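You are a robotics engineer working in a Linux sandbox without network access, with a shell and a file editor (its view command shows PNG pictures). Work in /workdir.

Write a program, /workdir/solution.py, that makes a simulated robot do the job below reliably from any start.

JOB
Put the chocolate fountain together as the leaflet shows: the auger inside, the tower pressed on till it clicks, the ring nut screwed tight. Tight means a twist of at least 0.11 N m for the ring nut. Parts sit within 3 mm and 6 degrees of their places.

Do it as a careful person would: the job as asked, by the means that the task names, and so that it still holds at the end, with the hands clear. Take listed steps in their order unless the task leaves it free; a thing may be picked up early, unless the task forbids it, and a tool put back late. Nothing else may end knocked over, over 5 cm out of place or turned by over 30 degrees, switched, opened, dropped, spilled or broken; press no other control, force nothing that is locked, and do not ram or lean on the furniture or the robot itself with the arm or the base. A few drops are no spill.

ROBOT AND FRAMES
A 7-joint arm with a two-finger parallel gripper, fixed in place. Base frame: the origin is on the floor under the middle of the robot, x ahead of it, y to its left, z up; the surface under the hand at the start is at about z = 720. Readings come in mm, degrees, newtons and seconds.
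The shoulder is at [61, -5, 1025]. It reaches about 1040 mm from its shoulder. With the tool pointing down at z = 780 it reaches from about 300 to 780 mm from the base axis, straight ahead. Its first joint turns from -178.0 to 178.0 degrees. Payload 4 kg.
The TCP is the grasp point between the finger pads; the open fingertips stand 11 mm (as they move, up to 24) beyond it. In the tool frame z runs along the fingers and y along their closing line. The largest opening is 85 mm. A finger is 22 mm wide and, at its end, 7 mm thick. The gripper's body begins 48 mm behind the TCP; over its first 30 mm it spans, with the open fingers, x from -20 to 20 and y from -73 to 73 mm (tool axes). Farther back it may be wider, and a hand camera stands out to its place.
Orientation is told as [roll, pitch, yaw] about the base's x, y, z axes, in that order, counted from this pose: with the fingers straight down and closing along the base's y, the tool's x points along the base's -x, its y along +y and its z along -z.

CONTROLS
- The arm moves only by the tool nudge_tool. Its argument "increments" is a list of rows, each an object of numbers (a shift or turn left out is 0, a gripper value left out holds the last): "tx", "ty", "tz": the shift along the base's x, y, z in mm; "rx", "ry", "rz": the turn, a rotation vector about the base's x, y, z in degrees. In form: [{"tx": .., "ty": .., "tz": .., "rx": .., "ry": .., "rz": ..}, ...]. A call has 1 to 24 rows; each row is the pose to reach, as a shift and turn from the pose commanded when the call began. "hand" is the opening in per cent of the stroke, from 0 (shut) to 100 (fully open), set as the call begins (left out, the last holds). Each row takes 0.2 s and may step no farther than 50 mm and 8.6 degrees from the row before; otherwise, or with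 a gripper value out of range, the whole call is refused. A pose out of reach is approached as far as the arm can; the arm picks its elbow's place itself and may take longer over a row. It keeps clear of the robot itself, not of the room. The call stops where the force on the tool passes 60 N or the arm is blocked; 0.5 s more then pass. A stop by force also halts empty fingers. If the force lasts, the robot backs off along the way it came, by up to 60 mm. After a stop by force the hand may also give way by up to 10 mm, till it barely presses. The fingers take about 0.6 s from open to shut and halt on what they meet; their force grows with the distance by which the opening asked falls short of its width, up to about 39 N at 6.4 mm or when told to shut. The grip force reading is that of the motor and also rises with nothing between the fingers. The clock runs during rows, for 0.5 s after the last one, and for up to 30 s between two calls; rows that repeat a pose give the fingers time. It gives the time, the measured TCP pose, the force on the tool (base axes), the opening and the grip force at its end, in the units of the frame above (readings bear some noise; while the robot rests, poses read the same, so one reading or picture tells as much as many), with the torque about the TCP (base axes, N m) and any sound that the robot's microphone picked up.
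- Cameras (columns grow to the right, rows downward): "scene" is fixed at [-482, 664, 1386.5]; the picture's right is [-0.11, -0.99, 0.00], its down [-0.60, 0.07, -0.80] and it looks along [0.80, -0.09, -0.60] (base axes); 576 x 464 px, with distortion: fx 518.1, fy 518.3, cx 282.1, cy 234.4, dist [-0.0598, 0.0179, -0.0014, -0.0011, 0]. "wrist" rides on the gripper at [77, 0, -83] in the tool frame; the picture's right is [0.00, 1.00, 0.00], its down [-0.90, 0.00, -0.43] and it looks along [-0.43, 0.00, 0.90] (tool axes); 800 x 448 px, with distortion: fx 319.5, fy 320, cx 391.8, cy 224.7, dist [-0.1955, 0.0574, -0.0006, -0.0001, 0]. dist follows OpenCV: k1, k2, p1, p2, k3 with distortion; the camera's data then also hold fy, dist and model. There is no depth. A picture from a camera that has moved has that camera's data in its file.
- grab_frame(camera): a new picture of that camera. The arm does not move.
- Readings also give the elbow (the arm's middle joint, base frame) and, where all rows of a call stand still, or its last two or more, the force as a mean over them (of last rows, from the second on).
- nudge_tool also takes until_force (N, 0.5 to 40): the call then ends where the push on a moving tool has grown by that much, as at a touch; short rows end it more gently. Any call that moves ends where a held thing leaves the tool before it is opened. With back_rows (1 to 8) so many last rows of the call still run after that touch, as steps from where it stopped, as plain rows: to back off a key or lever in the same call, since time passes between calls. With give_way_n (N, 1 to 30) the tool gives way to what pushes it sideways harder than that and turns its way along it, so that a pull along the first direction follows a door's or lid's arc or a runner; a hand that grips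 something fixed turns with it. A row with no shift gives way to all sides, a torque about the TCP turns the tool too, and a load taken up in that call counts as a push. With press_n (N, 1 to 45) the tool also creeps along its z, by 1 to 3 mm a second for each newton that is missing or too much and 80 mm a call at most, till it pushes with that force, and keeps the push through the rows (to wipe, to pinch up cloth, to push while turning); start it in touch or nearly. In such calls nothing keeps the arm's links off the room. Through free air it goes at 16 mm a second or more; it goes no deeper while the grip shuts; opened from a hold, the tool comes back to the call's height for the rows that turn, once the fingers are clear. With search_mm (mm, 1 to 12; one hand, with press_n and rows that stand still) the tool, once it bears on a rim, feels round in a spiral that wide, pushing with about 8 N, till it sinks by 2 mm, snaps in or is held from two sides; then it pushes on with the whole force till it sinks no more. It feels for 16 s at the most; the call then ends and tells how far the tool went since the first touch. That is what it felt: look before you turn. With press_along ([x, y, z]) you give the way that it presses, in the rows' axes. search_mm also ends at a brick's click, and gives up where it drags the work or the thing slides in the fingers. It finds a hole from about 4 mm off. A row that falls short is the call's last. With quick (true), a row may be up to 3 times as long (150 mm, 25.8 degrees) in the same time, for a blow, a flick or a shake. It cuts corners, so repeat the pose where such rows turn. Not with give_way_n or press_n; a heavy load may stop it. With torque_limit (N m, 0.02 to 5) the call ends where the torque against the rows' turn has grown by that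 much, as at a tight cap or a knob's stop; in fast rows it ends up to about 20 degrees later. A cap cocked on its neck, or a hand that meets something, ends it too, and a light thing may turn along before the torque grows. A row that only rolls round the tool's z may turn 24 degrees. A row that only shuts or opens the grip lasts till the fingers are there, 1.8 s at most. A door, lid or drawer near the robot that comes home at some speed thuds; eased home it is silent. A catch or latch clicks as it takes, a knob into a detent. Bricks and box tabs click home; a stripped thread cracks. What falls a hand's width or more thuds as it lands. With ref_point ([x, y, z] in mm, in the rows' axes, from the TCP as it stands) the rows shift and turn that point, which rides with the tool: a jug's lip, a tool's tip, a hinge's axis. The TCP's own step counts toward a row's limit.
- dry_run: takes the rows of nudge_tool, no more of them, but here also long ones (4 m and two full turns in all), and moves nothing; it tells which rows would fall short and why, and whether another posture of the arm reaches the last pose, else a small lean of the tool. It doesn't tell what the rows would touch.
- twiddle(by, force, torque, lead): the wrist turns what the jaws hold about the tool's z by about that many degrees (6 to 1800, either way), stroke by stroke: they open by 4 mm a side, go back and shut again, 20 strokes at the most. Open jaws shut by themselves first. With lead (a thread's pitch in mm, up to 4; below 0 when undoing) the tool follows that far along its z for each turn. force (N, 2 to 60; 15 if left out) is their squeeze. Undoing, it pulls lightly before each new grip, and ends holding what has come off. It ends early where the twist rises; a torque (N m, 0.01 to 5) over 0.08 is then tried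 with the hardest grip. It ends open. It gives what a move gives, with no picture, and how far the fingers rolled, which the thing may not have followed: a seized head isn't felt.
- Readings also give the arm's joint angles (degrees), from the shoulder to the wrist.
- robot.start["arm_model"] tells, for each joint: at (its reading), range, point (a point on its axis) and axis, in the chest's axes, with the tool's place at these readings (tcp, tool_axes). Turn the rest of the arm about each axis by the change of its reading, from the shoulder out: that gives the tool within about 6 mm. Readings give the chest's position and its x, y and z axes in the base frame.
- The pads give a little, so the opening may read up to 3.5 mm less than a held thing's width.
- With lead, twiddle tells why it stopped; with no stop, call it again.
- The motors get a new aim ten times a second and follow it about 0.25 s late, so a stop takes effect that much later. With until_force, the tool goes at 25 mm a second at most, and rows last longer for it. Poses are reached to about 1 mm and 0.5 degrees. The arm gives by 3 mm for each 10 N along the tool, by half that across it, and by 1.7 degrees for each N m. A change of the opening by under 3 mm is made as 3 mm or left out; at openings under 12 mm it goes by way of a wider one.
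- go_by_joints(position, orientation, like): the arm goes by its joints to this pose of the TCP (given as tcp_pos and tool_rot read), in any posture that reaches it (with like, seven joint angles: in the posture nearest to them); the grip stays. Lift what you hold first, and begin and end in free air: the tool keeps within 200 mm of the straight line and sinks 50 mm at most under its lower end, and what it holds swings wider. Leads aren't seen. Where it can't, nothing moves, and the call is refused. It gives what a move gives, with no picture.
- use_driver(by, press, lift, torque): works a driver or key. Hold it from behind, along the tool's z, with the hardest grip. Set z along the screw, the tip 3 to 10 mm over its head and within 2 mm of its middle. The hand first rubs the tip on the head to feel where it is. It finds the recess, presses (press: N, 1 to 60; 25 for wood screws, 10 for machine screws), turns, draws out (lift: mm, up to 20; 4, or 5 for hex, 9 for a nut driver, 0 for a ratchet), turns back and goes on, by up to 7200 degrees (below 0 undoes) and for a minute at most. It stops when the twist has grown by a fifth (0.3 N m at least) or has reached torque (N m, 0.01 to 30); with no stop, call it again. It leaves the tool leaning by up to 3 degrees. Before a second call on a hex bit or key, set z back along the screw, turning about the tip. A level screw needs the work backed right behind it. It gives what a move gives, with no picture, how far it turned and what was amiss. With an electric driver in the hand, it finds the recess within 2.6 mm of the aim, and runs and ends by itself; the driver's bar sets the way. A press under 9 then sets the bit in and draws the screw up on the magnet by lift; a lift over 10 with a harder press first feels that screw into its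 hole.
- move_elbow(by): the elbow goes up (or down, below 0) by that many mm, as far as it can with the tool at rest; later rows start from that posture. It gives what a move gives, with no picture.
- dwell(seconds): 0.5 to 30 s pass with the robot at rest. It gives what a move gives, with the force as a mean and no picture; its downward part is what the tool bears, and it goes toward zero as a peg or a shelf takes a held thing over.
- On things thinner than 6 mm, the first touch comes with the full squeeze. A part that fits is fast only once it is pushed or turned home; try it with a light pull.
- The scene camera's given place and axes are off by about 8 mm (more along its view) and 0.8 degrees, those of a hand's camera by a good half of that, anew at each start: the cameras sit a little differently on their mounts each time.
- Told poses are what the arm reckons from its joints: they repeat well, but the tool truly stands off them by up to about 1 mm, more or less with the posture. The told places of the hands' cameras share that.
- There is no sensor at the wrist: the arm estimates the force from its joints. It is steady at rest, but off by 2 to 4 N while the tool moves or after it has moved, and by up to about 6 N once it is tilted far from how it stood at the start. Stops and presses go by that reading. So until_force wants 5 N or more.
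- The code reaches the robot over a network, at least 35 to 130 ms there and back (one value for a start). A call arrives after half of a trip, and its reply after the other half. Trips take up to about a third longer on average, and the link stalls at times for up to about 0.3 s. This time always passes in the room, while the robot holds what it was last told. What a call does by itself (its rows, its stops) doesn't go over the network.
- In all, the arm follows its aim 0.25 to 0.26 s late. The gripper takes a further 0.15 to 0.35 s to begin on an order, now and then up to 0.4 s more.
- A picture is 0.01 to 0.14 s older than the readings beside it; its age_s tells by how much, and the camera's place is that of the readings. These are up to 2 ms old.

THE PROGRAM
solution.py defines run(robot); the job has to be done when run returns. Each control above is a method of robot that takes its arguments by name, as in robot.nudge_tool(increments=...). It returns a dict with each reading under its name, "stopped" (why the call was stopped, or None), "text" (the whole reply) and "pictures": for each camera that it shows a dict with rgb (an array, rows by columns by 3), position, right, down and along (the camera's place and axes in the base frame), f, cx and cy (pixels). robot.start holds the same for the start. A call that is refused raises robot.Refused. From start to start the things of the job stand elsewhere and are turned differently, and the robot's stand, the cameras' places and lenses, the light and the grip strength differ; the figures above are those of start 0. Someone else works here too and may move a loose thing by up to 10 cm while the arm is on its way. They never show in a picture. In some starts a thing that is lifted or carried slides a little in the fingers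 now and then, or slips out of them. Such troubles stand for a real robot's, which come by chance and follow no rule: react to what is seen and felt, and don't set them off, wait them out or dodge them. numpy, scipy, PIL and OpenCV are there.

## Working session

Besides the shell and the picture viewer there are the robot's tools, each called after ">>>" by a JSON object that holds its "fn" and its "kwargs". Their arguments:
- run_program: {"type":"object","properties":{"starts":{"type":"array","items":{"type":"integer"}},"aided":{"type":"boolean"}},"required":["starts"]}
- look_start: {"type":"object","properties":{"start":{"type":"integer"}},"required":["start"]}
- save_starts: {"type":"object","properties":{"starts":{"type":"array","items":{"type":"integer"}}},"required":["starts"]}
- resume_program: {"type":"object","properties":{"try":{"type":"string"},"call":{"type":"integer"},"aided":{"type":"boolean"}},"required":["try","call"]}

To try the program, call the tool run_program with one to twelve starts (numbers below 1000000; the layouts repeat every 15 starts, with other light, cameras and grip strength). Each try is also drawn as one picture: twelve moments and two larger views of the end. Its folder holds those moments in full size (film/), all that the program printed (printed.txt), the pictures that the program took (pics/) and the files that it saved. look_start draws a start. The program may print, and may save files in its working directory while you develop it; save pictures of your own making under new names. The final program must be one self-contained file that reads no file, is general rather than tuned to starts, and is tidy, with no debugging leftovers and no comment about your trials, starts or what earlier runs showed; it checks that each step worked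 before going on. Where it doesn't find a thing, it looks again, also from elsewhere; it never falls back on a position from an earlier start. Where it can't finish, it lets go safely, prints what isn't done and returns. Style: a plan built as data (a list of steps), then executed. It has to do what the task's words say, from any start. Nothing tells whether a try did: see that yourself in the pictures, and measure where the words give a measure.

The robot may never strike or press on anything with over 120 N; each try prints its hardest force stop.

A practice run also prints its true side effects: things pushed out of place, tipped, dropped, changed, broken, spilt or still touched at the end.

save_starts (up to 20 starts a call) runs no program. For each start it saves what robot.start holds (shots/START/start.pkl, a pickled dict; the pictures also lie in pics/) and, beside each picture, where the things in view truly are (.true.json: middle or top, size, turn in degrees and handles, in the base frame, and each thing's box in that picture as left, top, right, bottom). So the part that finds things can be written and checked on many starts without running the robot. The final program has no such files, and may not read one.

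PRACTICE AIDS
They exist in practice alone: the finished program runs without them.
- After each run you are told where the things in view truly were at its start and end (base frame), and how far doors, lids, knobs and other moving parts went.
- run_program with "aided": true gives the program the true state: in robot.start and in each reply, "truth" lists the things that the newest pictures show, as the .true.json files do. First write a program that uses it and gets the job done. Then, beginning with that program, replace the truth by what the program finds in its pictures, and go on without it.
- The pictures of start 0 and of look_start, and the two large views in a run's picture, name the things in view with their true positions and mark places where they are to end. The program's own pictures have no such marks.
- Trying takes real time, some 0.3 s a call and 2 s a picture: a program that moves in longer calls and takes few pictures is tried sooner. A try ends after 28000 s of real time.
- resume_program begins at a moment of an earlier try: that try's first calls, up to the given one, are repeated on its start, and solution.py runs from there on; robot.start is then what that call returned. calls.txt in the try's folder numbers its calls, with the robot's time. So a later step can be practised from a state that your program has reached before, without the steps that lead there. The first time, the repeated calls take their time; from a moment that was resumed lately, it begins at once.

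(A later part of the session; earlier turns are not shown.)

```bash
cd /workdir; wc -l dev/src/*.py; cat dev/src/a_base.py dev/src/b_shapes.py
```

```text
  108 dev/src/a_base.py
  174 dev/src/b_shapes.py
  187 dev/src/c_vision.py
  161 dev/src/d_hand.py
   88 dev/src/e_arm.py
  179 dev/src/f_find.py
  107 dev/src/g_grips.py
  592 dev/src/h_job.py
 1596 total
"""Assembles the chocolate fountain: bowl, auger, tower, three tiers, crown and ring nut.

Every part is a body of revolution. Its outline is fitted to the edges in the wrist camera's pictures,
on the table, in the fingers and on the fountain. Lengths are in mm, angles in degrees, forces in N.
"""
import re
from contextlib import suppress
from copy import copy
from dataclasses import dataclass, replace
from functools import lru_cache
from itertools import islice, product

import cv2
import numpy as np
from scipy.spatial import ConvexHull
from scipy.spatial.transform import Rotation


class Trouble(Exception):
    """A step did not go as planned."""


# ---------------------------------------------------------------- geometry

EX, EY, UP = np.eye(3)


def unit(v):
    return v / (np.linalg.norm(v, axis=-1, keepdims=True) + 1e-12)


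def turn(vector):
    return Rotation.from_rotvec(np.asarray(vector, float), degrees=True).as_matrix()


def turn_of(matrix):
    return Rotation.from_matrix(matrix).as_rotvec(degrees=True)


def spin(angle, axis=2):
    """The turn about one of the coordinate axes."""
    c, s = np.cos(np.radians(angle)), np.sin(np.radians(angle))
    i, j = (axis + 1) % 3, (axis + 2) % 3
    matrix = np.eye(3)
    matrix[i, i], matrix[i, j], matrix[j, i], matrix[j, j] = c, -s, s, c
    return matrix


def angle_between(a, b):
    return float(np.degrees(np.arccos(np.clip(unit(a) @ unit(b), -1, 1))))


def swing(a, b):
    """The shortest turn that takes direction a to direction b."""
    return turn(unit(np.cross(a, b)) * angle_between(a, b))


def bearing(v):
    return float(np.degrees(np.arctan2(v[1], v[0])))


def wrapped(angle):
    return (angle + 180) % 360 - 180


def grid(*axes):
    return np.stack(np.meshgrid(*axes, indexing="ij"), -1).reshape(-1, len(axes)).astype(float)


def steps_within(reach, step):
    return np.arange(-int(reach / step), int(reach / step) + 1) * float(step)


class Pose:
    """A rigid placement. A part's pose has its origin in the middle of its foot and z along its axis."""

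    def __init__(self, p=(0, 0, 0), R=None):
        self.p = np.array(p, float)
        self.R = np.eye(3) if R is None else np.array(R, float)

    def __matmul__(self, other):
        return Pose(self.p + self.R @ other.p, self.R @ other.R)

    @property
    def axis(self):
        return self.R[:, 2]

    @property
    def tilt(self):
        return angle_between(self.axis, UP)

    def inverse(self):
        return Pose(-self.p @ self.R, self.R.T)

    def outer(self, points):
        return points @ self.R.T + self.p

    def inner(self, points):
        return (points - self.p) @ self.R

    def at(self, height):
        return self.p + height * self.axis

    def shifted(self, by):
        return Pose(self.p + by, self.R)

    def turned(self, rotation, about):
        return Pose(about + rotation @ (self.p - about), rotation @ self.R)


# ---------------------------------------------------------------- the kit

TABLE_Z, BOARD_Z = 720.0, 726.0


class Round:
    """A body of revolution: its half section, the rims and walls that show as edges, and the ledges.

    A ledge is a rim that shows only from above. A bulge is a smooth corner of the section, given with its
    two neighbours; it shows only as a silhouette.
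    """

    CELL, BORDER = 0.5, 30

    def __init__(self, section, rims, walls=(), ledges=(), bulges=()):
        self.section = np.array(section, float)
        self.rims, self.walls, self.ledges, self.bulges = rims, walls, ledges, bulges
        self.radius, self.height = self.section.max(0)
        self.middle = np.array([0, 0, self.height / 2])
        self.reach = float(np.hypot(self.radius, self.height / 2))
        size = np.array([self.height + 2 * self.BORDER, self.radius + self.BORDER]) / self.CELL
        solid = np.zeros(size.astype(int) + 1, np.uint8)
        corners = np.round((self.section + [0, self.BORDER]) / self.CELL * 16).astype(np.int32)
        cv2.fillPoly(solid, [corners], 1, shift=4)
        outside = cv2.distanceTransform(1 - solid, cv2.DIST_L2, 5)
        inside = cv2.distanceTransform(solid, cv2.DIST_L2, 5)
        self.field = (outside - np.maximum(inside - 1, 0)) * self.CELL
        self.skin = self._skin()

    def _skin(self):
        points = []
        for a, b in zip(self.section, np.roll(self.section, -1, 0)):
            count = int(np.linalg.norm(b - a) / 9) + 1
            for r, z in a + (b - a) * (np.arange(count) / count)[:, None]:
                points.append(r * self._around(int(r * 0.3) + 10) + z * UP)
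        return np.vstack(points)

    @staticmethod
    def _around(count):
        angles = (np.arange(count) + 0.5) * 2 * np.pi / count
        return np.c_[np.cos(angles), np.sin(angles), np.zeros(count)]

    def distance(self, points):
        """Signed distance from the surface, for points in the part's own frame."""
        r, z = np.hypot(points[..., 0], points[..., 1]), points[..., 2]
        near_r = np.minimum(r, self.radius + self.BORDER - 1)
        near_z = np.clip(z, -self.BORDER, self.height + self.BORDER - 1)
        rows, columns = (near_z + self.BORDER) / self.CELL + 0.5, near_r / self.CELL + 0.5
        return self.field[rows.astype(int), columns.astype(int)] + np.hypot(r - near_r, z - near_z)

    def edges(self, eye, spacing):
        """Points on the rims and on the walls' outlines as seen from eye, with their tangents."""
        points, tangents = [], []
        for r, z in self.rims + [(r, z) for r, z in self.ledges if eye[2] - z > 0.35 * np.hypot(eye[0], eye[1])]:
            around = self._around(int(np.clip(2 * np.pi * r / spacing, 14, 240 / spacing)))
            points.append(r * around + z * UP)
            tangents.append(np.cross(UP, around))
        for (r0, z0), (r, z), (r1, z1) in self.bulges:
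            around = self._around(int(240 / spacing))
            out, up = around @ eye - r, eye[2] - z
            around = around[(out * (z - z0) > up * (r - r0)) != (out * (z1 - z) > up * (r1 - r))]
            points.append(r * around + z * UP)
            tangents.append(np.cross(UP, around))
        for r0, z0, r1, z1 in self.walls:
            cosine = (r0 + (r1 - r0) * (eye[2] - z0) / (z1 - z0)) / (np.hypot(eye[0], eye[1]) + 1e-6)
            count = int(abs(z1 - z0) / spacing) + 1
            for side in (-1, 1) if abs(cosine) < 0.97 else ():
                out = spin(bearing(eye) + side * np.degrees(np.arccos(cosine)))[:, 0]
                a, b = r0 * out + z0 * UP, r1 * out + z1 * UP
                points.append(a + (b - a) * ((np.arange(count) + 0.5) / count)[:, None])
                tangents.append(np.tile(unit(b - a), (count, 1)))
        return np.vstack(points), np.vstack(tangents)

    def hides(self, points, eye):
        """Which of the points this body hides from eye."""
        rays = unit(eye - points)
        nearest = ((self.middle - points) * rays).sum(1)
        crossing = np.linalg.norm(points + nearest[:, None] * rays - self.middle, axis=1) < self.reach
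        hidden = np.zeros(len(points), bool)
        if crossing.any():
            depths = np.maximum(nearest[crossing, None] + steps_within(self.reach, 1.6), 1.0)
            along = points[crossing, None] + depths[..., None] * rays[crossing, None]
            hidden[crossing] = self.distance(along).min(1) < -0.3
        return hidden


class Block:
    """A convex body between two four-cornered faces, with the lines that show on it as edges."""

    def __init__(self, near, far, lines=(), spacing=5.0):
        self.corners = np.array([near, far], float).reshape(2, 2, 2, 3)
        flat = self.corners.reshape(-1, 3)
        self.planes = np.unique(ConvexHull(flat).equations.round(5), axis=0)
        self.lines = np.array(lines, float)
        self.middle = flat.mean(0)
        self.reach = float(np.linalg.norm(flat - self.middle, axis=1).max())
        lengths = [np.linalg.norm(np.diff(self.corners, axis=k), axis=-1).max() for k in range(3)]
        shares = grid(*[np.linspace(0, 1, int(length / spacing) + 2) for length in lengths])
        shares = shares[(shares % 1 == 0).any(1)]
        self.skin = np.einsum("ni,nj,nk,ijkd->nd", *[np.c_[1 - share, share] for share in shares.T], self.corners)

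    def distance(self, points):
        return (points @ self.planes[:, :3].T + self.planes[:, 3]).max(-1)

    def edges(self, eye, spacing):
        points, tangents = [], []
        for a, b in self.lines:
            count = int(np.linalg.norm(b - a) / (3 * spacing)) + 1
            points.append(a + (b - a) * ((np.arange(count) + 0.5) / count)[:, None])
            tangents.append(np.tile(unit(b - a), (count, 1)))
        return np.vstack(points), np.vstack(tangents)

    def hides(self, points, eye):
        here = points @ self.planes[:, :3].T + self.planes[:, 3] + 0.3
        there = eye @ self.planes[:, :3].T + self.planes[:, 3] + 0.3
        crossing = here / np.where(here == there, -1e-9, here - there)
        enters = np.where(there < here, crossing, 0).max(1)
        leaves = np.where(there < here, 1, crossing).min(1)
        return np.maximum(enters, 0) < np.minimum(leaves, 1)


def face(x0, x1, y0, y1, z):
    return [(x0, y0, z), (x0, y1, z), (x1, y0, z), (x1, y1, z)]


def border(corners):
    return [(corners[i], corners[j]) for i, j in ((0, 1), (1, 3), (3, 2), (2, 0))]


def leaflet_shape():
    """A card that leans back on its stand. The origin is under the middle of its front edge."""
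    def on_card(across, up):
        return up * np.sin(np.radians(30)), across, up * np.cos(np.radians(30))

    back, _, top = on_card(0, 305)
    card = [on_card(across, up) for up in (0, 305) for across in (-210, 210)]
    return Block(face(0, 193, -210, 210, 0), face(back, back + 3, -210, 210, top), border(card), 30)


def tier_shape(radius, bore):
    collar, bend = bore + 3.75, 0.75 * radius
    section = [(bore, 13), (bore + 2, 11), (bend - 2, 8), (radius - 3, 0), (radius, 0), (radius, 2), (bend, 11),
               (collar, 17), (collar, 27), (bore, 27)]
    return Round(section, [(bore, 27), (collar, 27), (bend, 11), (radius, 2), (bore + 0.2, 13)])


BOARD_TOP = face(-150, 150, -320, 320, 0)
HOUSING = [(64, 0), (69.9, 6), (70.6, 10), (64, 44), (62.8, 49), (60.6, 52), (20.3, 52)]
TOWER_STEPS = [(25.5, 0, 6), (23.3, 6, 52), (21.3, 52, 78), (19.3, 78, 104), (17.3, 104, 126), (15.2, 126, 146)]

SHAPES = {
    "base": Round([(0, 0)] + HOUSING + [(20.3, 59.5), (19.5, 60), (3.5, 60), (3.5, 74), (0, 74)], [(20.5, 59.5)],
                  [HOUSING[2] + HOUSING[3]], bulges=[HOUSING[i - 1:i + 2] for i in (1, 3, 4, 5)]),
    "bowl": Round([(21.3, 0), (64, 0), (88, 26.5), (88, 38), (85, 38), (85, 28), (63.2, 3), (21.3, 3)],
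                  [(88, 38), (84.8, 38), (84.8, 28.2), (63.2, 3), (21, 3)]),
    "auger": Round([(4, 0), (10.5, 0), (10.5, 122), (0, 122), (0, 15), (4, 15)],
                   [(6.2, 122), (10.5, 17), (10.5, 0)], [(10.6, 0, 10.6, 108)]),
    "tower": Round([(12, 8), (20.5, 6), (22, 0)] + [(r, z) for r, *ends in TOWER_STEPS for z in ends] + [(12, 146)],
                   [(25.5, 0), (15.2, 146), (12, 146)], [(r, z0, r, z1) for r, z0, z1 in TOWER_STEPS],
                   [(r, z) for r, _, z in TOWER_STEPS[:-1]]),
    "large tier": tier_shape(66, 21.75),
    "medium tier": tier_shape(53, 19.75),
    "small tier": tier_shape(41, 17.75),
    "crown": Round([(16, 0), (27, 0), (28.5, 4), (28.5, 10), (25.5, 10), (24.5, 3), (16, 3)],
                   [(16, 3), (25.5, 10), (28.5, 10)]),
    "ring nut": Round([(16, 0), (20, 0), (20, 22), (16, 22)], [(20, 22), (16, 22), (20, 0), (16, 0)],
                      [(20, 0, 20, 22)]),
    "peg": Round([(0, 0), (10, 0), (10, 14), (0, 14)], [(10, 14)]),
    "pin": Round([(0, 0), (3, 0), (3, 12), (0, 12)], [(3, 12)]),
    "board": Block(face(-150, 150, -320, 320, -6), BOARD_TOP, border(BOARD_TOP), 100),
    "leaflet": leaflet_shape(),
}
```

```bash
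cd /workdir; cat dev/src/c_vision.py dev/src/d_hand.py
```

```text
# ---------------------------------------------------------------- pictures

def sample(image, pixels):
    """The image's values at these pixels; zero outside of it."""
    flat = pixels.reshape(-1, 2).astype(np.float32)
    padded = np.pad(flat, ((0, 1024 - len(flat) % 1024), (0, 0))).reshape(-1, 1024, 2)
    values = cv2.remap(image, padded, None, cv2.INTER_LINEAR)
    return values.reshape((-1,) + image.shape[2:])[:len(flat)].reshape(pixels.shape[:-1] + image.shape[2:])


def doubled(normals):
    """A direction without its sign, as the vector of twice its angle."""
    return np.stack([normals[..., 0] ** 2 - normals[..., 1] ** 2, 2 * normals[..., 0] * normals[..., 1]], -1)


class View:
    """A picture, its camera, and the colours and edges in it. Covers are the parts of the hand in view."""

    def __init__(self, picture, mount=Pose(), covers=()):
        axes = np.array([picture["right"], picture["down"], picture["along"]]).T
        self.told = Pose(picture["position"], Rotation.from_matrix(axes).as_matrix())
        self.covers = list(covers)
        self.place(mount, np.zeros(3))
        self.focal, self.centre = (float(picture["f"]), float(picture["fy"])), (float(picture["cx"]), float(picture["cy"]))
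        self.distortion = [float(value) for value in picture["dist"]]
        self.size = np.array(picture["rgb"].shape[1::-1])
        red, green, blue = np.moveaxis(np.log(picture["rgb"].astype(np.float32) + 20), 2, 0)
        light = 0.35 * red + 0.5 * green + 0.15 * blue
        self.pinkness = cv2.GaussianBlur(red + blue - 2 * green, None, 1.0)
        self.green = cv2.GaussianBlur(green - red, None, 2.0) > 0.25
        self.edges = self._edges(np.dstack([light, 2.5 * (red - green), 0.8 * (green - blue)]))
        strength = np.linalg.norm(self.edges, axis=2, keepdims=True)
        self.faint = float(max(3.5 * np.percentile(strength, 35), 0.025))
        self.outline = cv2.resize(self.edges * strength / (strength ** 2 + self.faint ** 2), tuple(self.size),
                                  interpolation=cv2.INTER_AREA)

    def place(self, mount, drift):
        """Corrects the camera's told pose by how it sits on its mount, and by the arm's error at this posture."""
        self.mount, self.drift, self.camera = mount, drift, (self.told @ mount).shifted(drift)

    @staticmethod
    def _edges(channels):
        """At twice the resolution: each edge's doubled normal, as long as the edge is strong."""
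        large = cv2.GaussianBlur(cv2.resize(channels, None, fx=2, fy=2, interpolation=cv2.INTER_CUBIC), None, 1.0)
        large[..., 1:] = cv2.GaussianBlur(large[..., 1:], None, 1.2)
        slopes = np.stack([cv2.Scharr(large, -1, *order, scale=1 / 16) for order in ((1, 0), (0, 1))], -1)
        tensor = doubled(slopes).sum(2)
        return tensor / np.sqrt(np.linalg.norm(tensor, axis=2, keepdims=True) + 1e-9)

    def project(self, points, shifts=None):
        """The pixels of these points; with shifts, one set of them for each shift."""
        local = np.moveaxis(self.camera.inner(points), -1, 0)
        if shifts is not None:
            local = np.float32(local)[:, None] + np.float32(shifts @ self.camera.R).T[..., None]
        x, y = local[:2] / np.maximum(local[2], 1.0)
        k1, k2, p1, p2, k3 = self.distortion
        rr = np.minimum(x * x + y * y, 3.5)
        scale = 1 + rr * (k1 + rr * (k2 + rr * k3)) + 2 * (p1 * y + p2 * x)
        return np.stack([self.centre[0] + self.focal[0] * (x * scale + p2 * rr),
                         self.centre[1] + self.focal[1] * (y * scale + p1 * rr)], -1)

    def wiped(self, bodies):
        """A copy of the view for a rough search: its outline is softer, and blank where no part can be.

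        That is on the hand, on these bodies and on anything green.
        """
        blank = self.green.astype(np.uint8)
        for shape, pose in bodies + self.covers:
            points = pose.outer(shape.skin)
            points = points[self.camera.inner(points)[:, 2] > 10]
            if len(points):
                cv2.fillConvexPoly(blank, cv2.convexHull(self.project(points).round().astype(np.int32)), 1)
        view = self.softened(0.9, cv2.dilate(blank, np.ones((7, 7)))[..., None] == 0)
        view.covers = []
        return view

    def softened(self, blur, kept=True):
        view = copy(self)
        view.outline = cv2.GaussianBlur(self.outline * kept, None, blur)
        return view

    def sees(self, points, bodies=()):
        """Which of the points are in the picture, and hidden neither by the hand nor by the bodies."""
        pixels = self.project(points)
        seen = (pixels > 3).all(1) & (pixels < self.size - 4).all(1) & (self.camera.inner(points)[:, 2] > 20)
        for shape, pose in list(bodies) + self.covers:
            if seen.any():
                seen[seen] = ~shape.hides(pose.inner(points[seen]), pose.inner(self.camera.p))
        return seen

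    def trace(self, shape, pose, bodies, pixels_apart):
        """The visible points of a body's edges, their normals in the picture, and their share of its outline."""
        eye = pose.inner(self.camera.p)
        spacing = max(pixels_apart * np.linalg.norm(eye - shape.middle) / self.focal[0], 1.0)
        points, tangents = shape.edges(eye, spacing)
        facing = ~shape.hides(points, eye)
        points, tangents = pose.outer(points[facing]), tangents[facing] @ pose.R.T
        seen = self.sees(points, bodies)
        points, tangents = points[seen], tangents[seen]
        along = unit(self.project(points + 0.1 * tangents) - self.project(points))
        return points, np.c_[along[:, 1], -along[:, 0]], seen.sum() / max(len(seen), 1)

    def snap(self, pixels, normals, reach):
        """How far along its normal the likeliest edge lies from each pixel, and how clear that edge is."""
        offsets = steps_within(1.5 * reach + 0.5, 0.25)
        lines = pixels[:, None] + offsets[:, None] * normals[:, None]
        edges = sample(self.edges, 2 * lines + 0.5)
        length = np.linalg.norm(edges, axis=2) + 1e-9
        profile = length * np.maximum((edges * doubled(normals)[:, None]).sum(2) / length, 0) ** 3
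        before, here, after = profile[:, :-2], profile[:, 1:-1], profile[:, 2:]
        clarity = np.where((here > before) & (here >= after), here ** 2 / (here ** 2 + self.faint ** 2), 0)
        best = np.arange(len(pixels)), (clarity * here ** 0.3 * np.exp(-0.5 * (offsets[1:-1] / reach) ** 2)).argmax(1)
        vertex = (after - before)[best] / (2 * (2 * here - before - after)[best] + 1e-9)
        return offsets[1:-1][best[1]] + 0.25 * np.clip(vertex, -1, 1), clarity[best]


def bodies_of(world, without=()):
    return [(SHAPES[name], pose) for name, pose in world.items() if name not in without]


def scan(name, pose, shifts, views, world):
    """How well the pictures' edges follow the body's outline at each of these shifts from the pose."""
    total, weight = np.zeros(len(shifts)), 0.3
    for view in views:
        points, normals, share = view.trace(SHAPES[name], pose, bodies_of(world, [name]), 5)
        if share > 0.2:
            found = sample(view.outline, view.project(points, shifts)).reshape(len(shifts), -1)
            total += share * found @ np.float32(doubled(normals)).ravel() / len(points)
            weight += share
    return total / weight


def support(name, pose, views, world):
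    """The share of the body's visible outline that lies on edges, and how much of the outline is in view."""
    total = weight = 0.0
    for view in views:
        points, normals, share = view.trace(SHAPES[name], pose, bodies_of(world, [name]), 3)
        if share > 0.1:
            offsets, clarity = view.snap(view.project(points), normals, 1.0)
            total += share * np.mean(clarity * np.exp(-0.5 * (offsets / 0.8) ** 2))
            weight += share
    return total / max(weight, 1e-6), weight


def fit(world, slacks, views, reach=2.5, axes=np.eye(3), drift=0.0, remount=False):
    """Moves the bodies named in slacks onto the pictures' edges, and returns the world with their new poses.

    A slack tells how far a body may be off: three shifts along the axes, then three turns about them.
    With drift, each camera may be off by about so much too; with remount, so may their common mount.
    """
    world, names = dict(world), list(slacks)
    first_view, first_mount = 6 * len(names), 6 * len(names) + 3 * len(views)
    slack = np.r_[np.ravel([slacks[name] for name in names]), [drift] * 3 * len(views),
                  remount * np.repeat([5, 0.7], 3)] + 1e-4
    moved = np.r_[np.zeros(first_view), np.ravel([view.drift for view in views]) * (drift > 0), np.zeros(6)]
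    for width in np.geomspace(reach, 0.8, 5):
        rows, misses, weights = [np.zeros((0, len(slack)))], [[]], [[]]
        for (i, name), (k, view) in product(enumerate(names), enumerate(views)):
            pose, camera = world[name], view.camera
            points, normals, share = view.trace(SHAPES[name], pose, bodies_of(world, [name]), 3)
            if share < 0.05:
                continue
            pixels = view.project(points)
            offsets, clarity = view.snap(pixels, normals, width)
            slope = np.einsum("dpc,pc->pd", view.project(points + 0.1 * np.eye(3)[:, None]) - pixels, normals) / 0.1
            row = np.zeros((len(points), len(slack)))
            row[:, 6 * i:6 * i + 3] = slope @ axes
            row[:, 6 * i + 3:6 * i + 6] = np.radians(np.cross(points - pose.outer(SHAPES[name].middle), slope)) @ axes
            row[:, first_view + 3 * k:first_view + 3 * k + 3] = -slope
            row[:, first_mount:] = -np.c_[slope @ camera.R, np.radians(np.cross(points - camera.p, slope)) @ camera.R]
            rows.append(row)
            misses.append(offsets)
            weights.append(clarity)
        rows, misses, weights = np.vstack(rows), np.concatenate(misses), np.concatenate(weights)
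        step = np.zeros(len(slack))
        for scale in np.array([1, 0.7, 0.5, 0.5]) * width:
            weighted = rows.T * (weights / (1 + ((rows @ step - misses) / scale) ** 2) ** 2)
            step = np.linalg.solve(weighted @ rows + np.diag(slack ** -2), weighted @ misses - moved * slack ** -2)
        moved += step
        for name, change in zip(names, step[:first_view].reshape(-1, 6)):
            middle = world[name].outer(SHAPES[name].middle)
            world[name] = world[name].turned(turn(axes @ change[3:]), middle).shifted(axes @ change[:3])
        for view, change in zip(views, step[first_view:first_mount].reshape(-1, 3)):
            view.place(view.mount @ Pose(step[-6:-3], turn(step[-3:])), view.drift + change)
    return world


# ---------------------------------------------------------------- the robot's shape and joints

SHOULDER = np.array([60.0, 0.0, 1024.9])
UPPER_ARM, FOREARM, HAND_LENGTH, ELBOW_OFFSET = 420.8, 314.3, 309.5, 12.3
JOINT_LOW = np.array([-170, -120, -170, 6, -170, -113, -171])
JOINT_HIGH = np.array([170, 120, 170, 141, 170, 113, 171])
TOOL_DOWN = np.diag([-1.0, 1.0, -1.0])
LENS = Pose([77, 0, -83], spin(-25.5, 1))
OPEN = 85.0


def fingertip(gap):
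    """How far the fingertips stand beyond the TCP."""
    return 11 + 0.93 * (np.sqrt(57.15 ** 2 - (gap / 2 - 4.9) ** 2) - 43.04)


@lru_cache(None)
def fingers(gap, margin=0.0):
    """The two pads and then their links, in the tool frame."""
    tip, inner = fingertip(gap), gap / 2

    def slice_of(side, half_width, y0, y1, z):
        return face(-half_width - margin, half_width + margin, side * (y0 - margin / 2), side * (y1 + margin), z)

    pieces = [((11, inner, inner + 7, tip + margin), (11, inner, inner + 7, tip - 38), 3.5),
              ((8, inner + 7, inner + 12, tip - 9), (9, inner + 7, inner + 16, tip - 38), 5),
              ((12, inner + 1, inner + 17, tip - 38), (14, inner + 1, inner + 32, tip - 50), 7),
              ((19.5, inner + 1, inner + 13, tip - 42), (19.5, 6, 25, -78), 7),
              ((14, inner + 12, inner + 32, tip - 50), (14, 30, 56 + 0.2 * gap, -92), 10)]
    return [Block(slice_of(side, *near), slice_of(side, *far), spacing=spacing)
            for near, far, spacing in pieces for side in (-1, 1)]


PALM = Block(face(-21, 21, -36, 36, -47), face(-34, 34, -43, 43, -92))
HAND_BODY = [Block(face(-20, 20, -36, 36, -62), face(-34, 34, -43, 43, -92), spacing=9),
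             Block(face(-38, 38, -40, 40, -92), face(-44, 44, -44, 44, -140), spacing=14),
             Block(LENS.outer(np.array(face(-22, 22, -22, 22, 2))), LENS.outer(np.array(face(-22, 22, -22, 22, -32))),
                   spacing=7),
             Block(face(-64, 100, -15, 15, -100), face(-64, 100, -15, 15, -135), spacing=14),
             Block(face(-46, 90, -48, 48, -135), face(-46, 90, -48, 48, -178), spacing=20),
             Block(face(-46, 46, -46, 46, -178), face(-48, 48, -55, 55, -355), spacing=28)]


@lru_cache(None)
def hand_points(gap):
    return np.vstack([block.skin for block in fingers(gap) + HAND_BODY])


def joints_for(tool):
    """The joint angles that reach a tool pose with the elbow up, or None."""
    wrist = tool.at(-HAND_LENGTH) - SHOULDER
    cosine = (wrist @ wrist - UPPER_ARM ** 2 - FOREARM ** 2) / (2 * UPPER_ARM * FOREARM)
    if abs(cosine) > 1:
        return None
    elbow, heading = np.degrees(np.arccos(cosine)), bearing(wrist)
    lift = bearing([wrist[2], np.hypot(*wrist[:2])]) - bearing([UPPER_ARM + FOREARM * cosine,
                                                                FOREARM * np.sqrt(1 - cosine ** 2)])
    rest = (spin(heading) @ spin(lift + elbow, 1)).T @ tool.R @ spin(180)
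    roll = bearing(rest[:, 2])
    roll = wrapped(roll + 180) if abs(roll) > 125 else roll
    rest = spin(-roll) @ rest
    bend = bearing([rest[2, 2], rest[0, 2]])
    joints = np.array([heading, lift, 0, elbow, -roll, bend, -bearing((spin(-bend, 1) @ rest)[:, 0])])
    return joints if ((JOINT_LOW <= joints) & (joints <= JOINT_HIGH)).all() else None


def tool_at(joints):
    upper = spin(joints[0]) @ spin(joints[1], 1)
    fore = upper @ spin(-joints[2]) @ spin(joints[3], 1)
    hand = fore @ spin(-joints[4]) @ spin(joints[5], 1) @ spin(180 - joints[6])
    return Pose(SHOULDER + upper @ [0, -ELBOW_OFFSET, UPPER_ARM] + fore @ [0, ELBOW_OFFSET, FOREARM]
                + HAND_LENGTH * hand[:, 2], hand)


def postures_between(start, end, step):
    """Even steps from one posture to another, the last one included, in which no joint turns by more than step."""
    return np.linspace(start, end, int(np.abs(end - start).max() / step) + 2)[1:]


def hand_turn(heading, lean):
    """The tool's axes with its camera toward heading and its fingers leaning that way from straight down."""
    return spin(heading) @ spin(-lean, 1) @ spin(180, 0)


def distance_of(points, world, without=(), cap=40.0):
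    """The least distance between the points and the world's bodies."""
    least = cap
    for shape, pose in bodies_of(world, without):
        offsets = points - pose.outer(shape.middle)
        near = np.einsum("pd,pd->p", offsets, offsets) < (shape.reach + max(least, 0)) ** 2
        if near.any():
            least = min(least, float(shape.distance(pose.inner(points[near])).min()))
    return least


def clearance(tool, gap, world, load=None, without=()):
    """The room left round the hand and its load, which is a part's name and its pose in the tool frame."""
    points = hand_points(round(gap))
    if load:
        points = np.vstack([points, load[1].outer(SHAPES[load[0]].skin)])
    points = tool.outer(points)
    column = np.hypot(*(points[points[:, 2] < SHOULDER[2]] - SHOULDER)[:, :2].T).min(initial=999) - 110
    return min(distance_of(points, world, without), points[:, 2].min() - TABLE_Z, column)


def raised(tool, rise):
    """The tool that much higher, and drawn in as far as the arm's reach asks; or None."""
    inward = unit((SHOULDER - tool.p) * [1, 1, 0])
    for pull in range(0, int(1.5 * rise) + 1, 10):
        lifted = tool.shifted(rise * UP + pull * inward)
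        if joints_for(lifted) is not None:
            return lifted
    return None


def route(joints, goal, gap, world, load=None):
    """Joint postures that lead to the goal clear of everything, by way of raised ones where needed; or None.

    A load is kept low, most of all at the goal.
    """
    def room(posture):
        return clearance(tool_at(posture), gap, world, load)

    def free(a, b, margin):
        count = int(np.abs(b - a).max() / 3 + np.linalg.norm(tool_at(a).p - tool_at(b).p) / 15) + 2
        return all(room(a + (b - a) * share) > margin for share in np.linspace(0, 1, count))

    def ways_up(posture):
        tool, margin, ways = tool_at(posture), min(room(posture) - 3, 10), {0: []}
        for rise, back in product((15, 40, 80, 130, 190, 260), (0, 50, 100)):
            stops = [tool.shifted(-back * tool.axis)] if back else []
            stops.append(raised((stops or [tool])[0], rise))
            way = [joints_for(stop) if stop else None for stop in stops]
            if rise not in ways and all(b is not None and free(a, b, margin) for a, b in zip([posture] + way, way)):
                ways[rise] = way
        return ways

    end = joints_for(goal)
    if end is None:
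        return None
    if free(joints, end, 25):
        return [end]
    ups, downs = ways_up(joints), ways_up(end)
    rises = sorted(product(ups, downs), key=lambda pair: pair[0] + pair[1] * (3 if load else 1))
    for margin, (up, down) in product((12, 8) if load else (25, 15, 8), rises):
        if free((ups[up] or [joints])[-1], (downs[down] or [end])[-1], margin):
            return ups[up] + downs[down][::-1] + [end]
    return None


def viewpoints(target, distance, heading, lean=12):
    """Tool poses in reach that have the target in the free part of the wrist picture, the wished-for one first."""
    sight = LENS.p + distance * spin(-12.5, 1)[:, 2]
    choices = product((0, 20, -20, 45, -45, 80, -80, 120, -120), (0, 8, -8, 16, 25), (0, 10, 20, 30))
    for aside, forward, outward in sorted(choices, key=lambda c: abs(c[0]) / 3 + abs(c[1]) + c[2]):
        axes = turn(outward * unit(np.cross(target - SHOULDER, UP))) @ hand_turn(heading + aside, lean + forward)
        tool = Pose(target - axes @ sight, axes)
        if joints_for(tool) is not None:
            yield tool
```

```bash
cd /workdir; cat dev/src/e_arm.py dev/src/f_find.py dev/src/g_grips.py
```

```text
# ---------------------------------------------------------------- the robot's controls

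class Arm:
    """The robot's controls, with their latest readings."""

    def __init__(self, robot):
        self.robot, self.mount, self.tower_clicked = robot, Pose(), False
        self._read(robot.start)

    def _read(self, reply):
        axes = Rotation.from_euler("xyz", reply["tool_rot"], degrees=True).as_matrix() @ TOOL_DOWN
        self.tool, self.joints = Pose(reply["tcp_pos"], axes), np.array(reply["joint angles"], float)
        self.gap, self.force = float(reply["finger_gap"]), np.array(reply["ft_force"], float)
        for sound in re.findall("snap|pop", str(reply.get("heard"))):
            self.tower_clicked = sound == "snap"

    def call(self, control, **arguments):
        """Runs a control and returns why it stopped, if it did."""
        try:
            reply = getattr(self.robot, control)(**arguments)
        except self.robot.Refused as refusal:
            raise Trouble(f"{control} was refused: {refusal}")
        self._read(reply)
        return reply["stopped"]

    def look(self):
        """A wrist picture, taken at rest."""
        self.call("dwell", seconds=0.5)
        covers = [(block, self.tool) for block in fingers(round(self.gap), 2.0) + [PALM]]
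        return View(self.robot.grab_frame(camera="wrist")["pictures"]["wrist"], self.mount, covers)

    def set_gap(self, gap):
        return self.call("nudge_tool", increments=[{}] * 4, hand=float(np.clip(gap / OPEN, 0, 1) * 100))

    def glide(self, goal, pace=15.0, turn_pace=4.0, **options):
        """A straight move of so many mm and degrees a row."""
        change = np.r_[goal.p - self.tool.p, turn_of(goal.R @ self.tool.R.T)]
        count = min(int(max(np.linalg.norm(change[:3]) / pace, np.linalg.norm(change[3:]) / turn_pace)) + 1, 24)
        rows = [dict(zip(("tx", "ty", "tz", "rx", "ry", "rz"), map(float, change * (row + 1) / count)))
                for row in range(count)]
        return self.call("nudge_tool", increments=rows, **options)

    def settle(self, goal, tolerance=0.35):
        """Nudges the tool until it stands at the goal; friction in the joints leaves it a little off after a move."""
        for _ in range(5):
            miss = goal.p - self.tool.p
            if np.linalg.norm(miss * [1, 1, 0.4]) < tolerance and np.linalg.norm(turn_of(goal.R @ self.tool.R.T)) < 0.4:
                break
            stopped = self.glide(goal, pace=6)
            if stopped:
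                return stopped
        return None

    def ease_off(self):
        """Takes back the push that the tool still exerts downward."""
        for _ in range(4):
            if self.force[2] > 6:
                self.glide(self.tool.shifted(0.3 * self.force[2] * UP), pace=2)

    def draw_back(self, goal, pace=4.0):
        """Takes the empty hand to the goal. It goes on after the stops that come where the fingers leave something."""
        for _ in range(5):
            if "left the tool" not in (self.glide(goal, pace, turn_pace=8) or ""):
                break

    def roll_to(self, goal):
        """Turns the empty hand about its own axis, by way of the middle of the last joint's range."""
        self.draw_back(Pose(goal.p, self.tool.R @ spin(self.joints[6])))
        self.draw_back(goal)

    def swing(self, posture):
        """A move by the joints, in legs that are short enough to keep to the straight way between the postures.

        Where such a move is refused, the tool is led along the same way.
        """
        stopped = None
        for joints in postures_between(self.joints, posture, 110):
            tool = tool_at(joints)
            angles = Rotation.from_matrix(tool.R @ TOOL_DOWN).as_euler("xyz", degrees=True)
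            try:
                stopped = stopped or self.call("go_by_joints", position=tool.p.tolist(), orientation=angles.tolist(),
                                               like=joints.tolist())
            except Trouble:
                for between in postures_between(self.joints, joints, 10):
                    stopped = stopped or self.glide(tool_at(between))
        return stopped


# ---------------------------------------------------------------- finding the kit

BASE_ON_BOARD = Pose([45, 0, 0])
PEGS_ON_BOARD = {"pin": Pose([90, -150, 0]), "peg": Pose([85, -255, 0])}
FLAT, LOOSE, FIXED = (20, 20, 0, 0, 0, 5), (6, 6, 3, 8, 8, 8), (0,) * 6
GLIMPSED, FOUND, CLEAR = 0.35, 0.45, 0.65


def peaks(scores, places, apart, count):
    """The indices of the best scores whose places lie apart."""
    scores, found = np.array(scores, float), []
    while len(found) < count and np.isfinite(scores).any():
        found.append(int(scores.argmax()))
        scores[np.linalg.norm(places - places[found[-1]], axis=1) < apart] = -np.inf
    return found


def find_board(view):
    """The rough pose of the pink board that has the red base on it, or None."""
    xs, ys = np.arange(-500, 1000, 8), np.arange(-1000, 1000, 8)
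    places, plain = grid(xs, ys, [BOARD_Z]), np.median(view.pinkness)
    red = (sample(view.pinkness, view.project(places + 26 * UP)) > plain + 0.65) & view.sees(places + 26 * UP)
    filled = cv2.GaussianBlur(red.reshape(len(xs), len(ys)).astype(np.float32), None, 5).ravel()
    pinkness = np.clip(view.pinkness, plain - 0.4, plain + 0.4)
    rim, _ = SHAPES["board"].edges(None, 6)
    shifts = grid(steps_within(30, 6), steps_within(30, 6), [0])[:, None]
    best, best_contrast = None, 0.12
    for index, heading in product([i for i in peaks(filled, places, 100, 5) if filled[i] > 0.4], range(0, 360, 3)):
        board = Pose(places[index], spin(heading)) @ BASE_ON_BOARD.inverse()
        lines = board.outer(rim * [0.93, 0.97, 1]), board.outer(rim * [1.07, 1.03, 1])
        seen = view.sees(lines[0]) & view.sees(lines[1])
        inside, outside = (sample(pinkness, view.project(line[seen] + shifts)) for line in lines)
        contrast = (inside - outside).sum(1) / max(seen.sum(), len(rim) / 2)
        if contrast.max() > best_contrast:
            best, best_contrast = board.shifted(shifts[contrast.argmax(), 0]), contrast.max()
    return best


def square(reach, step):
    return grid(steps_within(reach, step), steps_within(reach, step), [0])


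def best_of(name, poses, shifts, views, world):
    """The best match among all of these poses at all of these shifts."""
    scores = np.array([scan(name, pose, shifts, views, world) for pose in poses])
    which, shift = np.unravel_index(scores.argmax(), scores.shape)
    return poses[which].shifted(shifts[shift])


def find_fixtures(board, views):
    """The base, the board with its pegs and the leaflet, from the board's rough pose; or None."""
    base = board @ BASE_ON_BOARD
    facing = [view for view in views if view.trace(SHAPES["base"], base, [], 5)[2] > 0.4]
    for view in facing:
        view.place(view.mount, base.p - best_of("base", [base], square(60, 1.5), [view], {}).p)
    world = fit({"base": base}, {"base": FIXED}, facing, drift=40)
    world = fit(world, {"base": FLAT}, views, drift=0.3, remount=True)
    if support("base", world["base"], views, world)[0] < FOUND:
        return None
    boards = [Pose(world["base"].p, spin(angle) @ board.R) @ BASE_ON_BOARD.inverse() for angle in steps_within(9, 0.4)]
    world["board"] = best_of("board", boards, square(2, 1), views, world)
    world = fit(world, {"base": FLAT, "board": FLAT}, views, drift=0.3, remount=True)
    return {**world, **{name: world["board"] @ place for name, place in PEGS_ON_BOARD.items()}}


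def find_leaflet(views, world):
    behind = world["board"] @ Pose([250, 0, TABLE_Z - BOARD_Z])
    guess = best_of("leaflet", [behind @ Pose(R=spin(angle)) for angle in steps_within(24, 1.5)],
                    grid(steps_within(80, 3), steps_within(130, 4), [0]) @ behind.R.T, views[:2], world)
    return fit({**world, "leaflet": guess}, {"leaflet": FLAT}, views, reach=4)["leaflet"]


def rests(name):
    """The ways in which a part can rest on a level surface, with its middle over the origin, the usual ones first."""
    shape = SHAPES[name]

    def resting(axes):
        lowest = (shape.section @ [-np.hypot(*axes[2, :2]), axes[2, 2]]).min()
        return Pose(-lowest * UP - axes @ shape.middle * [1, 1, 0], axes)

    standing, inverted = [resting(np.eye(3))], [resting(spin(180, 0))]
    if name == "tower":
        return [[resting(spin(heading) @ spin(94, 1)) for heading in range(0, 360, 5)], standing + inverted]
    if name in ("auger", "ring nut"):
        step = 6 if name == "auger" else 15
        return [standing, [resting(spin(heading) @ spin(90, 1)) for heading in range(0, 360, step)]]
    return [standing, inverted]


def grounded(places, world, ramp=20.0):
    """The places put down on the board or the table. Near the board's edge a part rests on both."""
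    outside = (np.abs(world["board"].inner(places)[..., :2]) - BOARD_TOP[-1][:2]).max(-1)
    return places * [1, 1, 0] + np.interp(outside, [0, ramp], [BOARD_Z, TABLE_Z])[..., None] * UP


def cluttered_tiles(views, world):
    """Squares of the table round the board, those first in which the pictures show most that isn't known yet.

    Each comes with the three views that show it best, wiped of what is known.
    """
    tiles = world["board"].outer(grid(np.arange(-170, 340, 60), steps_within(480, 60), [0]))
    points = (tiles[:, None] + square(24, 12) + 10 * UP).reshape(-1, 3)
    wiped = [view.wiped(bodies_of(world, ["board", "pin"])) for view in views]
    seen = np.array([view.sees(points, bodies_of(world)) for view in views]).reshape(len(views), len(tiles), -1)
    clutter = [sample(cv2.GaussianBlur(np.linalg.norm(view.outline, axis=2), None, 5), view.project(points))
               for view in wiped]
    clutter = (np.reshape(clutter, seen.shape) * seen).sum(0) / (seen.sum(0) + 0.5)
    clutter *= world["board"].inner(points)[:, 0].reshape(clutter.shape) > -160
    worth = seen.mean(2) ** 2 / [np.linalg.norm(view.camera.p - tiles, axis=1) for view in views]
    return [(tiles[i], [wiped[k] for k in np.argsort(worth[:, i])[-3:]])
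            for i in np.argsort(-np.sort(clutter)[:, -4:].mean(1))]


def leanings(name, pose, count=2):
    """The pose, and the part leant a little to all sides about its middle."""
    middle, step = pose.outer(SHAPES[name].middle), np.degrees(2.2 / SHAPES[name].reach)
    return [pose.turned(turn(pose.R @ lean), middle) for lean in square(count, 1) * step]


def refined(name, guess, views, world):
    """The guess fitted to the pictures, and how sure it is that the part is there."""
    views = sorted(views, key=lambda view: -view.trace(SHAPES[name], guess, bodies_of(world, [name]), 5)[2]
                   / np.linalg.norm(view.camera.p - guess.p))
    shifts = grid(steps_within(6, 1), steps_within(6, 1), (-2.5, 0, 2.5))
    guess = best_of(name, leanings(name, guess), shifts, views[:3], world)
    pose = fit({**world, name: guess}, {name: LOOSE}, views)[name]
    share, in_view = support(name, pose, views, world)
    return pose, share * min(in_view / 0.5, 1)


def located(name, pose, view, world, slack, reach, leans=2):
    """The part's pose near the given one in a single picture, and the share of its outline that is found there.

    Where the given pose doesn't fit well, the part is sought within reach of it. Without slack along z, it
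    keeps its height.
    """
    def fitted(start):
        found = fit({**world, name: start}, {name: slack}, [view], reach=3.5, axes=axes)[name]
        return found, support(name, found, [view], world)[0]

    axes = pose.R if pose.tilt < 45 else np.eye(3)
    best, best_share = fitted(pose)
    if best_share < CLEAR:
        sight = pose.outer(SHAPES[name].middle) - view.camera.p
        step = 3 * np.linalg.norm(sight) / view.focal[0]
        depths = steps_within(reach, step * np.linalg.norm(sight) / SHAPES[name].reach) if slack[2] else [0]
        shifts = grid(steps_within(reach, step), steps_within(reach, step), depths)
        shifts = shifts @ (swing(UP, sight) if slack[2] else axes).T
        poses, soft = leanings(name, pose, leans), view.softened(1.5)
        scores = np.array([scan(name, start, shifts, [soft], world) for start in poses])
        for which in np.argsort(-scores.max(1))[:3]:
            found, share = fitted(poses[which].shifted(shifts[scores[which].argmax()]))
            if share > best_share + 0.04:
                best, best_share = found, share
    return best, best_share


def find_part(name, views, world):
    """The part's pose anywhere on the table, or None."""
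    tiles, spots = cluttered_tiles(views, world), square(30, 2.5) @ world["board"].R.T
    best, best_score = None, 0.7
    for group in rests(name):
        guesses, scores = [], []
        for (tile, near_views), rest in product(tiles[:max(900 // len(group), 16)], group):
            shifts = grounded(tile + spots, world) - tile
            matches = scan(name, rest.shifted(tile), shifts, near_views, {})
            guesses.append(rest.shifted(tile + shifts[matches.argmax()]))
            scores.append(matches.max())
        for index in peaks(scores, np.array([guess.p for guess in guesses]), 15, 6):
            if scores[index] < 0.6 * max(scores):
                break
            pose, share = refined(name, guesses[index], views, world)
            if share > FOUND and share + scores[index] > best_score:
                best, best_score = pose, share + scores[index]
        if best:
            return best
    return None


# ---------------------------------------------------------------- ways to hold the parts

@dataclass(frozen=True)
class Grip:
    """A way to hold a part: the tool's pose in the part's frame, and the finger gaps when shut and when open."""
    tool: Pose
    width: float
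    opening: float
    cost: float = 0.0


@dataclass(frozen=True)
class Hold:
    """A grip at one of its headings round a part, with the tool's pose in the room."""
    grip: Grip
    tool: Pose
    cost: float


def grip_at(axes, in_part, in_tool, width, opening, cost):
    """The grip that brings a point of the part to a point that is given from the middle of the fingertips."""
    return Grip(Pose(in_part - axes @ (in_tool + fingertip(width) * UP), axes), width, opening, cost)


def ring_grips(width, lowest, leans, cost=0.0):
    """Grips across a ring from above, with the pads' lowest corners at the given height. The first lean is best."""
    grips = []
    for lean, (play, tightness) in product(leans, ((16, 0), (8, 6))):
        sine = np.sin(np.radians(lean))
        aside = -5 * sine - lean / 10
        height = lowest + 11 * abs(sine) + aside * sine
        grips.append(grip_at(hand_turn(0, lean), height * UP, aside * EX, width, width + play,
                             cost + tightness + 0.3 * abs(lean - leans[0])))
    return grips


def side_grips(width, height, past, leans, cost=0.0):
    """Grips across a rod at the given height, with the fingertips so far past its axis. The first lean is best."""
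    return [grip_at(hand_turn(0, lean), height * UP, -past * UP, width, width + play,
                    cost + tightness + 0.3 * abs(wrapped(lean - leans[0])))
            for lean, (play, tightness) in product(leans, ((22, 0), (12, 6)))]


def wall_grips():
    """Pinches of the bowl's wall, with the hand leaning outward and the camera to either side."""
    return [grip_at(spin(25, 1) @ hand_turn(side, 0), np.array([77.5, 0, 18]), np.zeros(3), 6.0, opening, cost)
            for side, (opening, cost) in product((90, -90), ((30, 0), (22, 6)))]


GRIPS = {
    "bowl": wall_grips(),
    "auger": ring_grips(21, 100, (0, 12, -12, 24)) + side_grips(21, 100, 7, (65, 50, 78), 20),
    "tower": side_grips(42.3, 66, 13, (68, 58, 76)) + side_grips(38.4, 91, 13, (70, 60, 80), 10),
    "large tier": ring_grips(50.6, 17.5, (50, 56)),
    "medium tier": ring_grips(46.8, 18, (15, 28, 40, 3)),
    "small tier": ring_grips(42, 18, (15, 28, 40, 3)),
    "crown": ring_grips(56.8, 1.5, (10, 22, 0, 35)) + ring_grips(56.8, 3.5, (10, 22, 0), 8),
    "ring nut": ring_grips(40, 8, (8, 0, 20, 32)) + side_grips(40, 13, 6, (70, 55), 40),
}
SHIFTING_GRIPS = {
    "tower": side_grips(42.3, 66, 13, (90, -90, 110, -110, -70)) + side_grips(46.4, 35, 13, (90, -90, 110, -110), 10),
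    "auger": side_grips(21, 61, 7, (90, -90, 110, -110, -70)),
    "ring nut": ring_grips(40, 10, (-12, -25, 45)) + side_grips(40, 11, 6, (90, -90, 110, -110), 10),
}
BACK_OFF = 55.0


def backed_off(tool, by=BACK_OFF):
    return tool.shifted(-by * tool.axis)


def strain(joints):
    """How near the arm is to its limits, or to postures in which it can't move the tool finely."""
    _, _, _, elbow, roll, bend, twist = np.abs(joints)
    return (0.5 * max(25 - elbow, 0) + 0.4 * max(25 - bend, 0) + 0.3 * max(bend - 100, 0) + 0.3 * max(elbow - 130, 0)
            + 0.05 * roll + 0.3 * max(roll - 90, 0) + 0.01 * twist + 0.2 * max(twist - 150, 0))


def hold_cost(name, grip, tool, rise, world, least_room=2.0):
    """What speaks against taking or leaving a part so, and moving it straight up by rise; None if it can't be."""
    path = [(tool, grip.width), (tool, grip.opening), (backed_off(tool, 25), grip.opening),
            (backed_off(tool), grip.opening)] + [(tool.shifted(share * rise * UP), grip.width) for share in (0.3, 0.6, 1)]
    postures = [joints_for(pose) for pose, _ in (path[0], path[3], path[-1])]
    if any(joints is None for joints in postures) or np.ptp(postures, axis=0).max() > 70:
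        return None
    tips = tool.outer(hand_points(round(grip.width)))
    if tips[:, 2].min() < TABLE_Z + 0.7 or distance_of(tips, {"board": world["board"]}) < 0.7:
        return None
    room = 12.0
    for pose, gap in path:
        room = min(room, distance_of(pose.outer(hand_points(round(gap))), world, [name, "board"], cap=room))
        if room < least_room:
            return None
    return grip.cost + 0.4 * (12 - room) ** 2 + max(map(strain, postures)) + 25 * abs(tool.R[2, 1])


def holds(name, pose, grips, rise, world, step=10, least_room=2.0):
    """The ways in which the hand can be on the part at this pose, the best first."""
    found = []
    for grip, heading in product(grips, range(0, 360, step)):
        tool = pose @ Pose(R=spin(heading)) @ grip.tool
        cost = hold_cost(name, grip, tool, rise, world, least_room) if tool.axis[2] < -0.1 else None
        if cost is not None:
            found.append(Hold(grip, tool, cost))
    return sorted(found, key=lambda hold: hold.cost)
```

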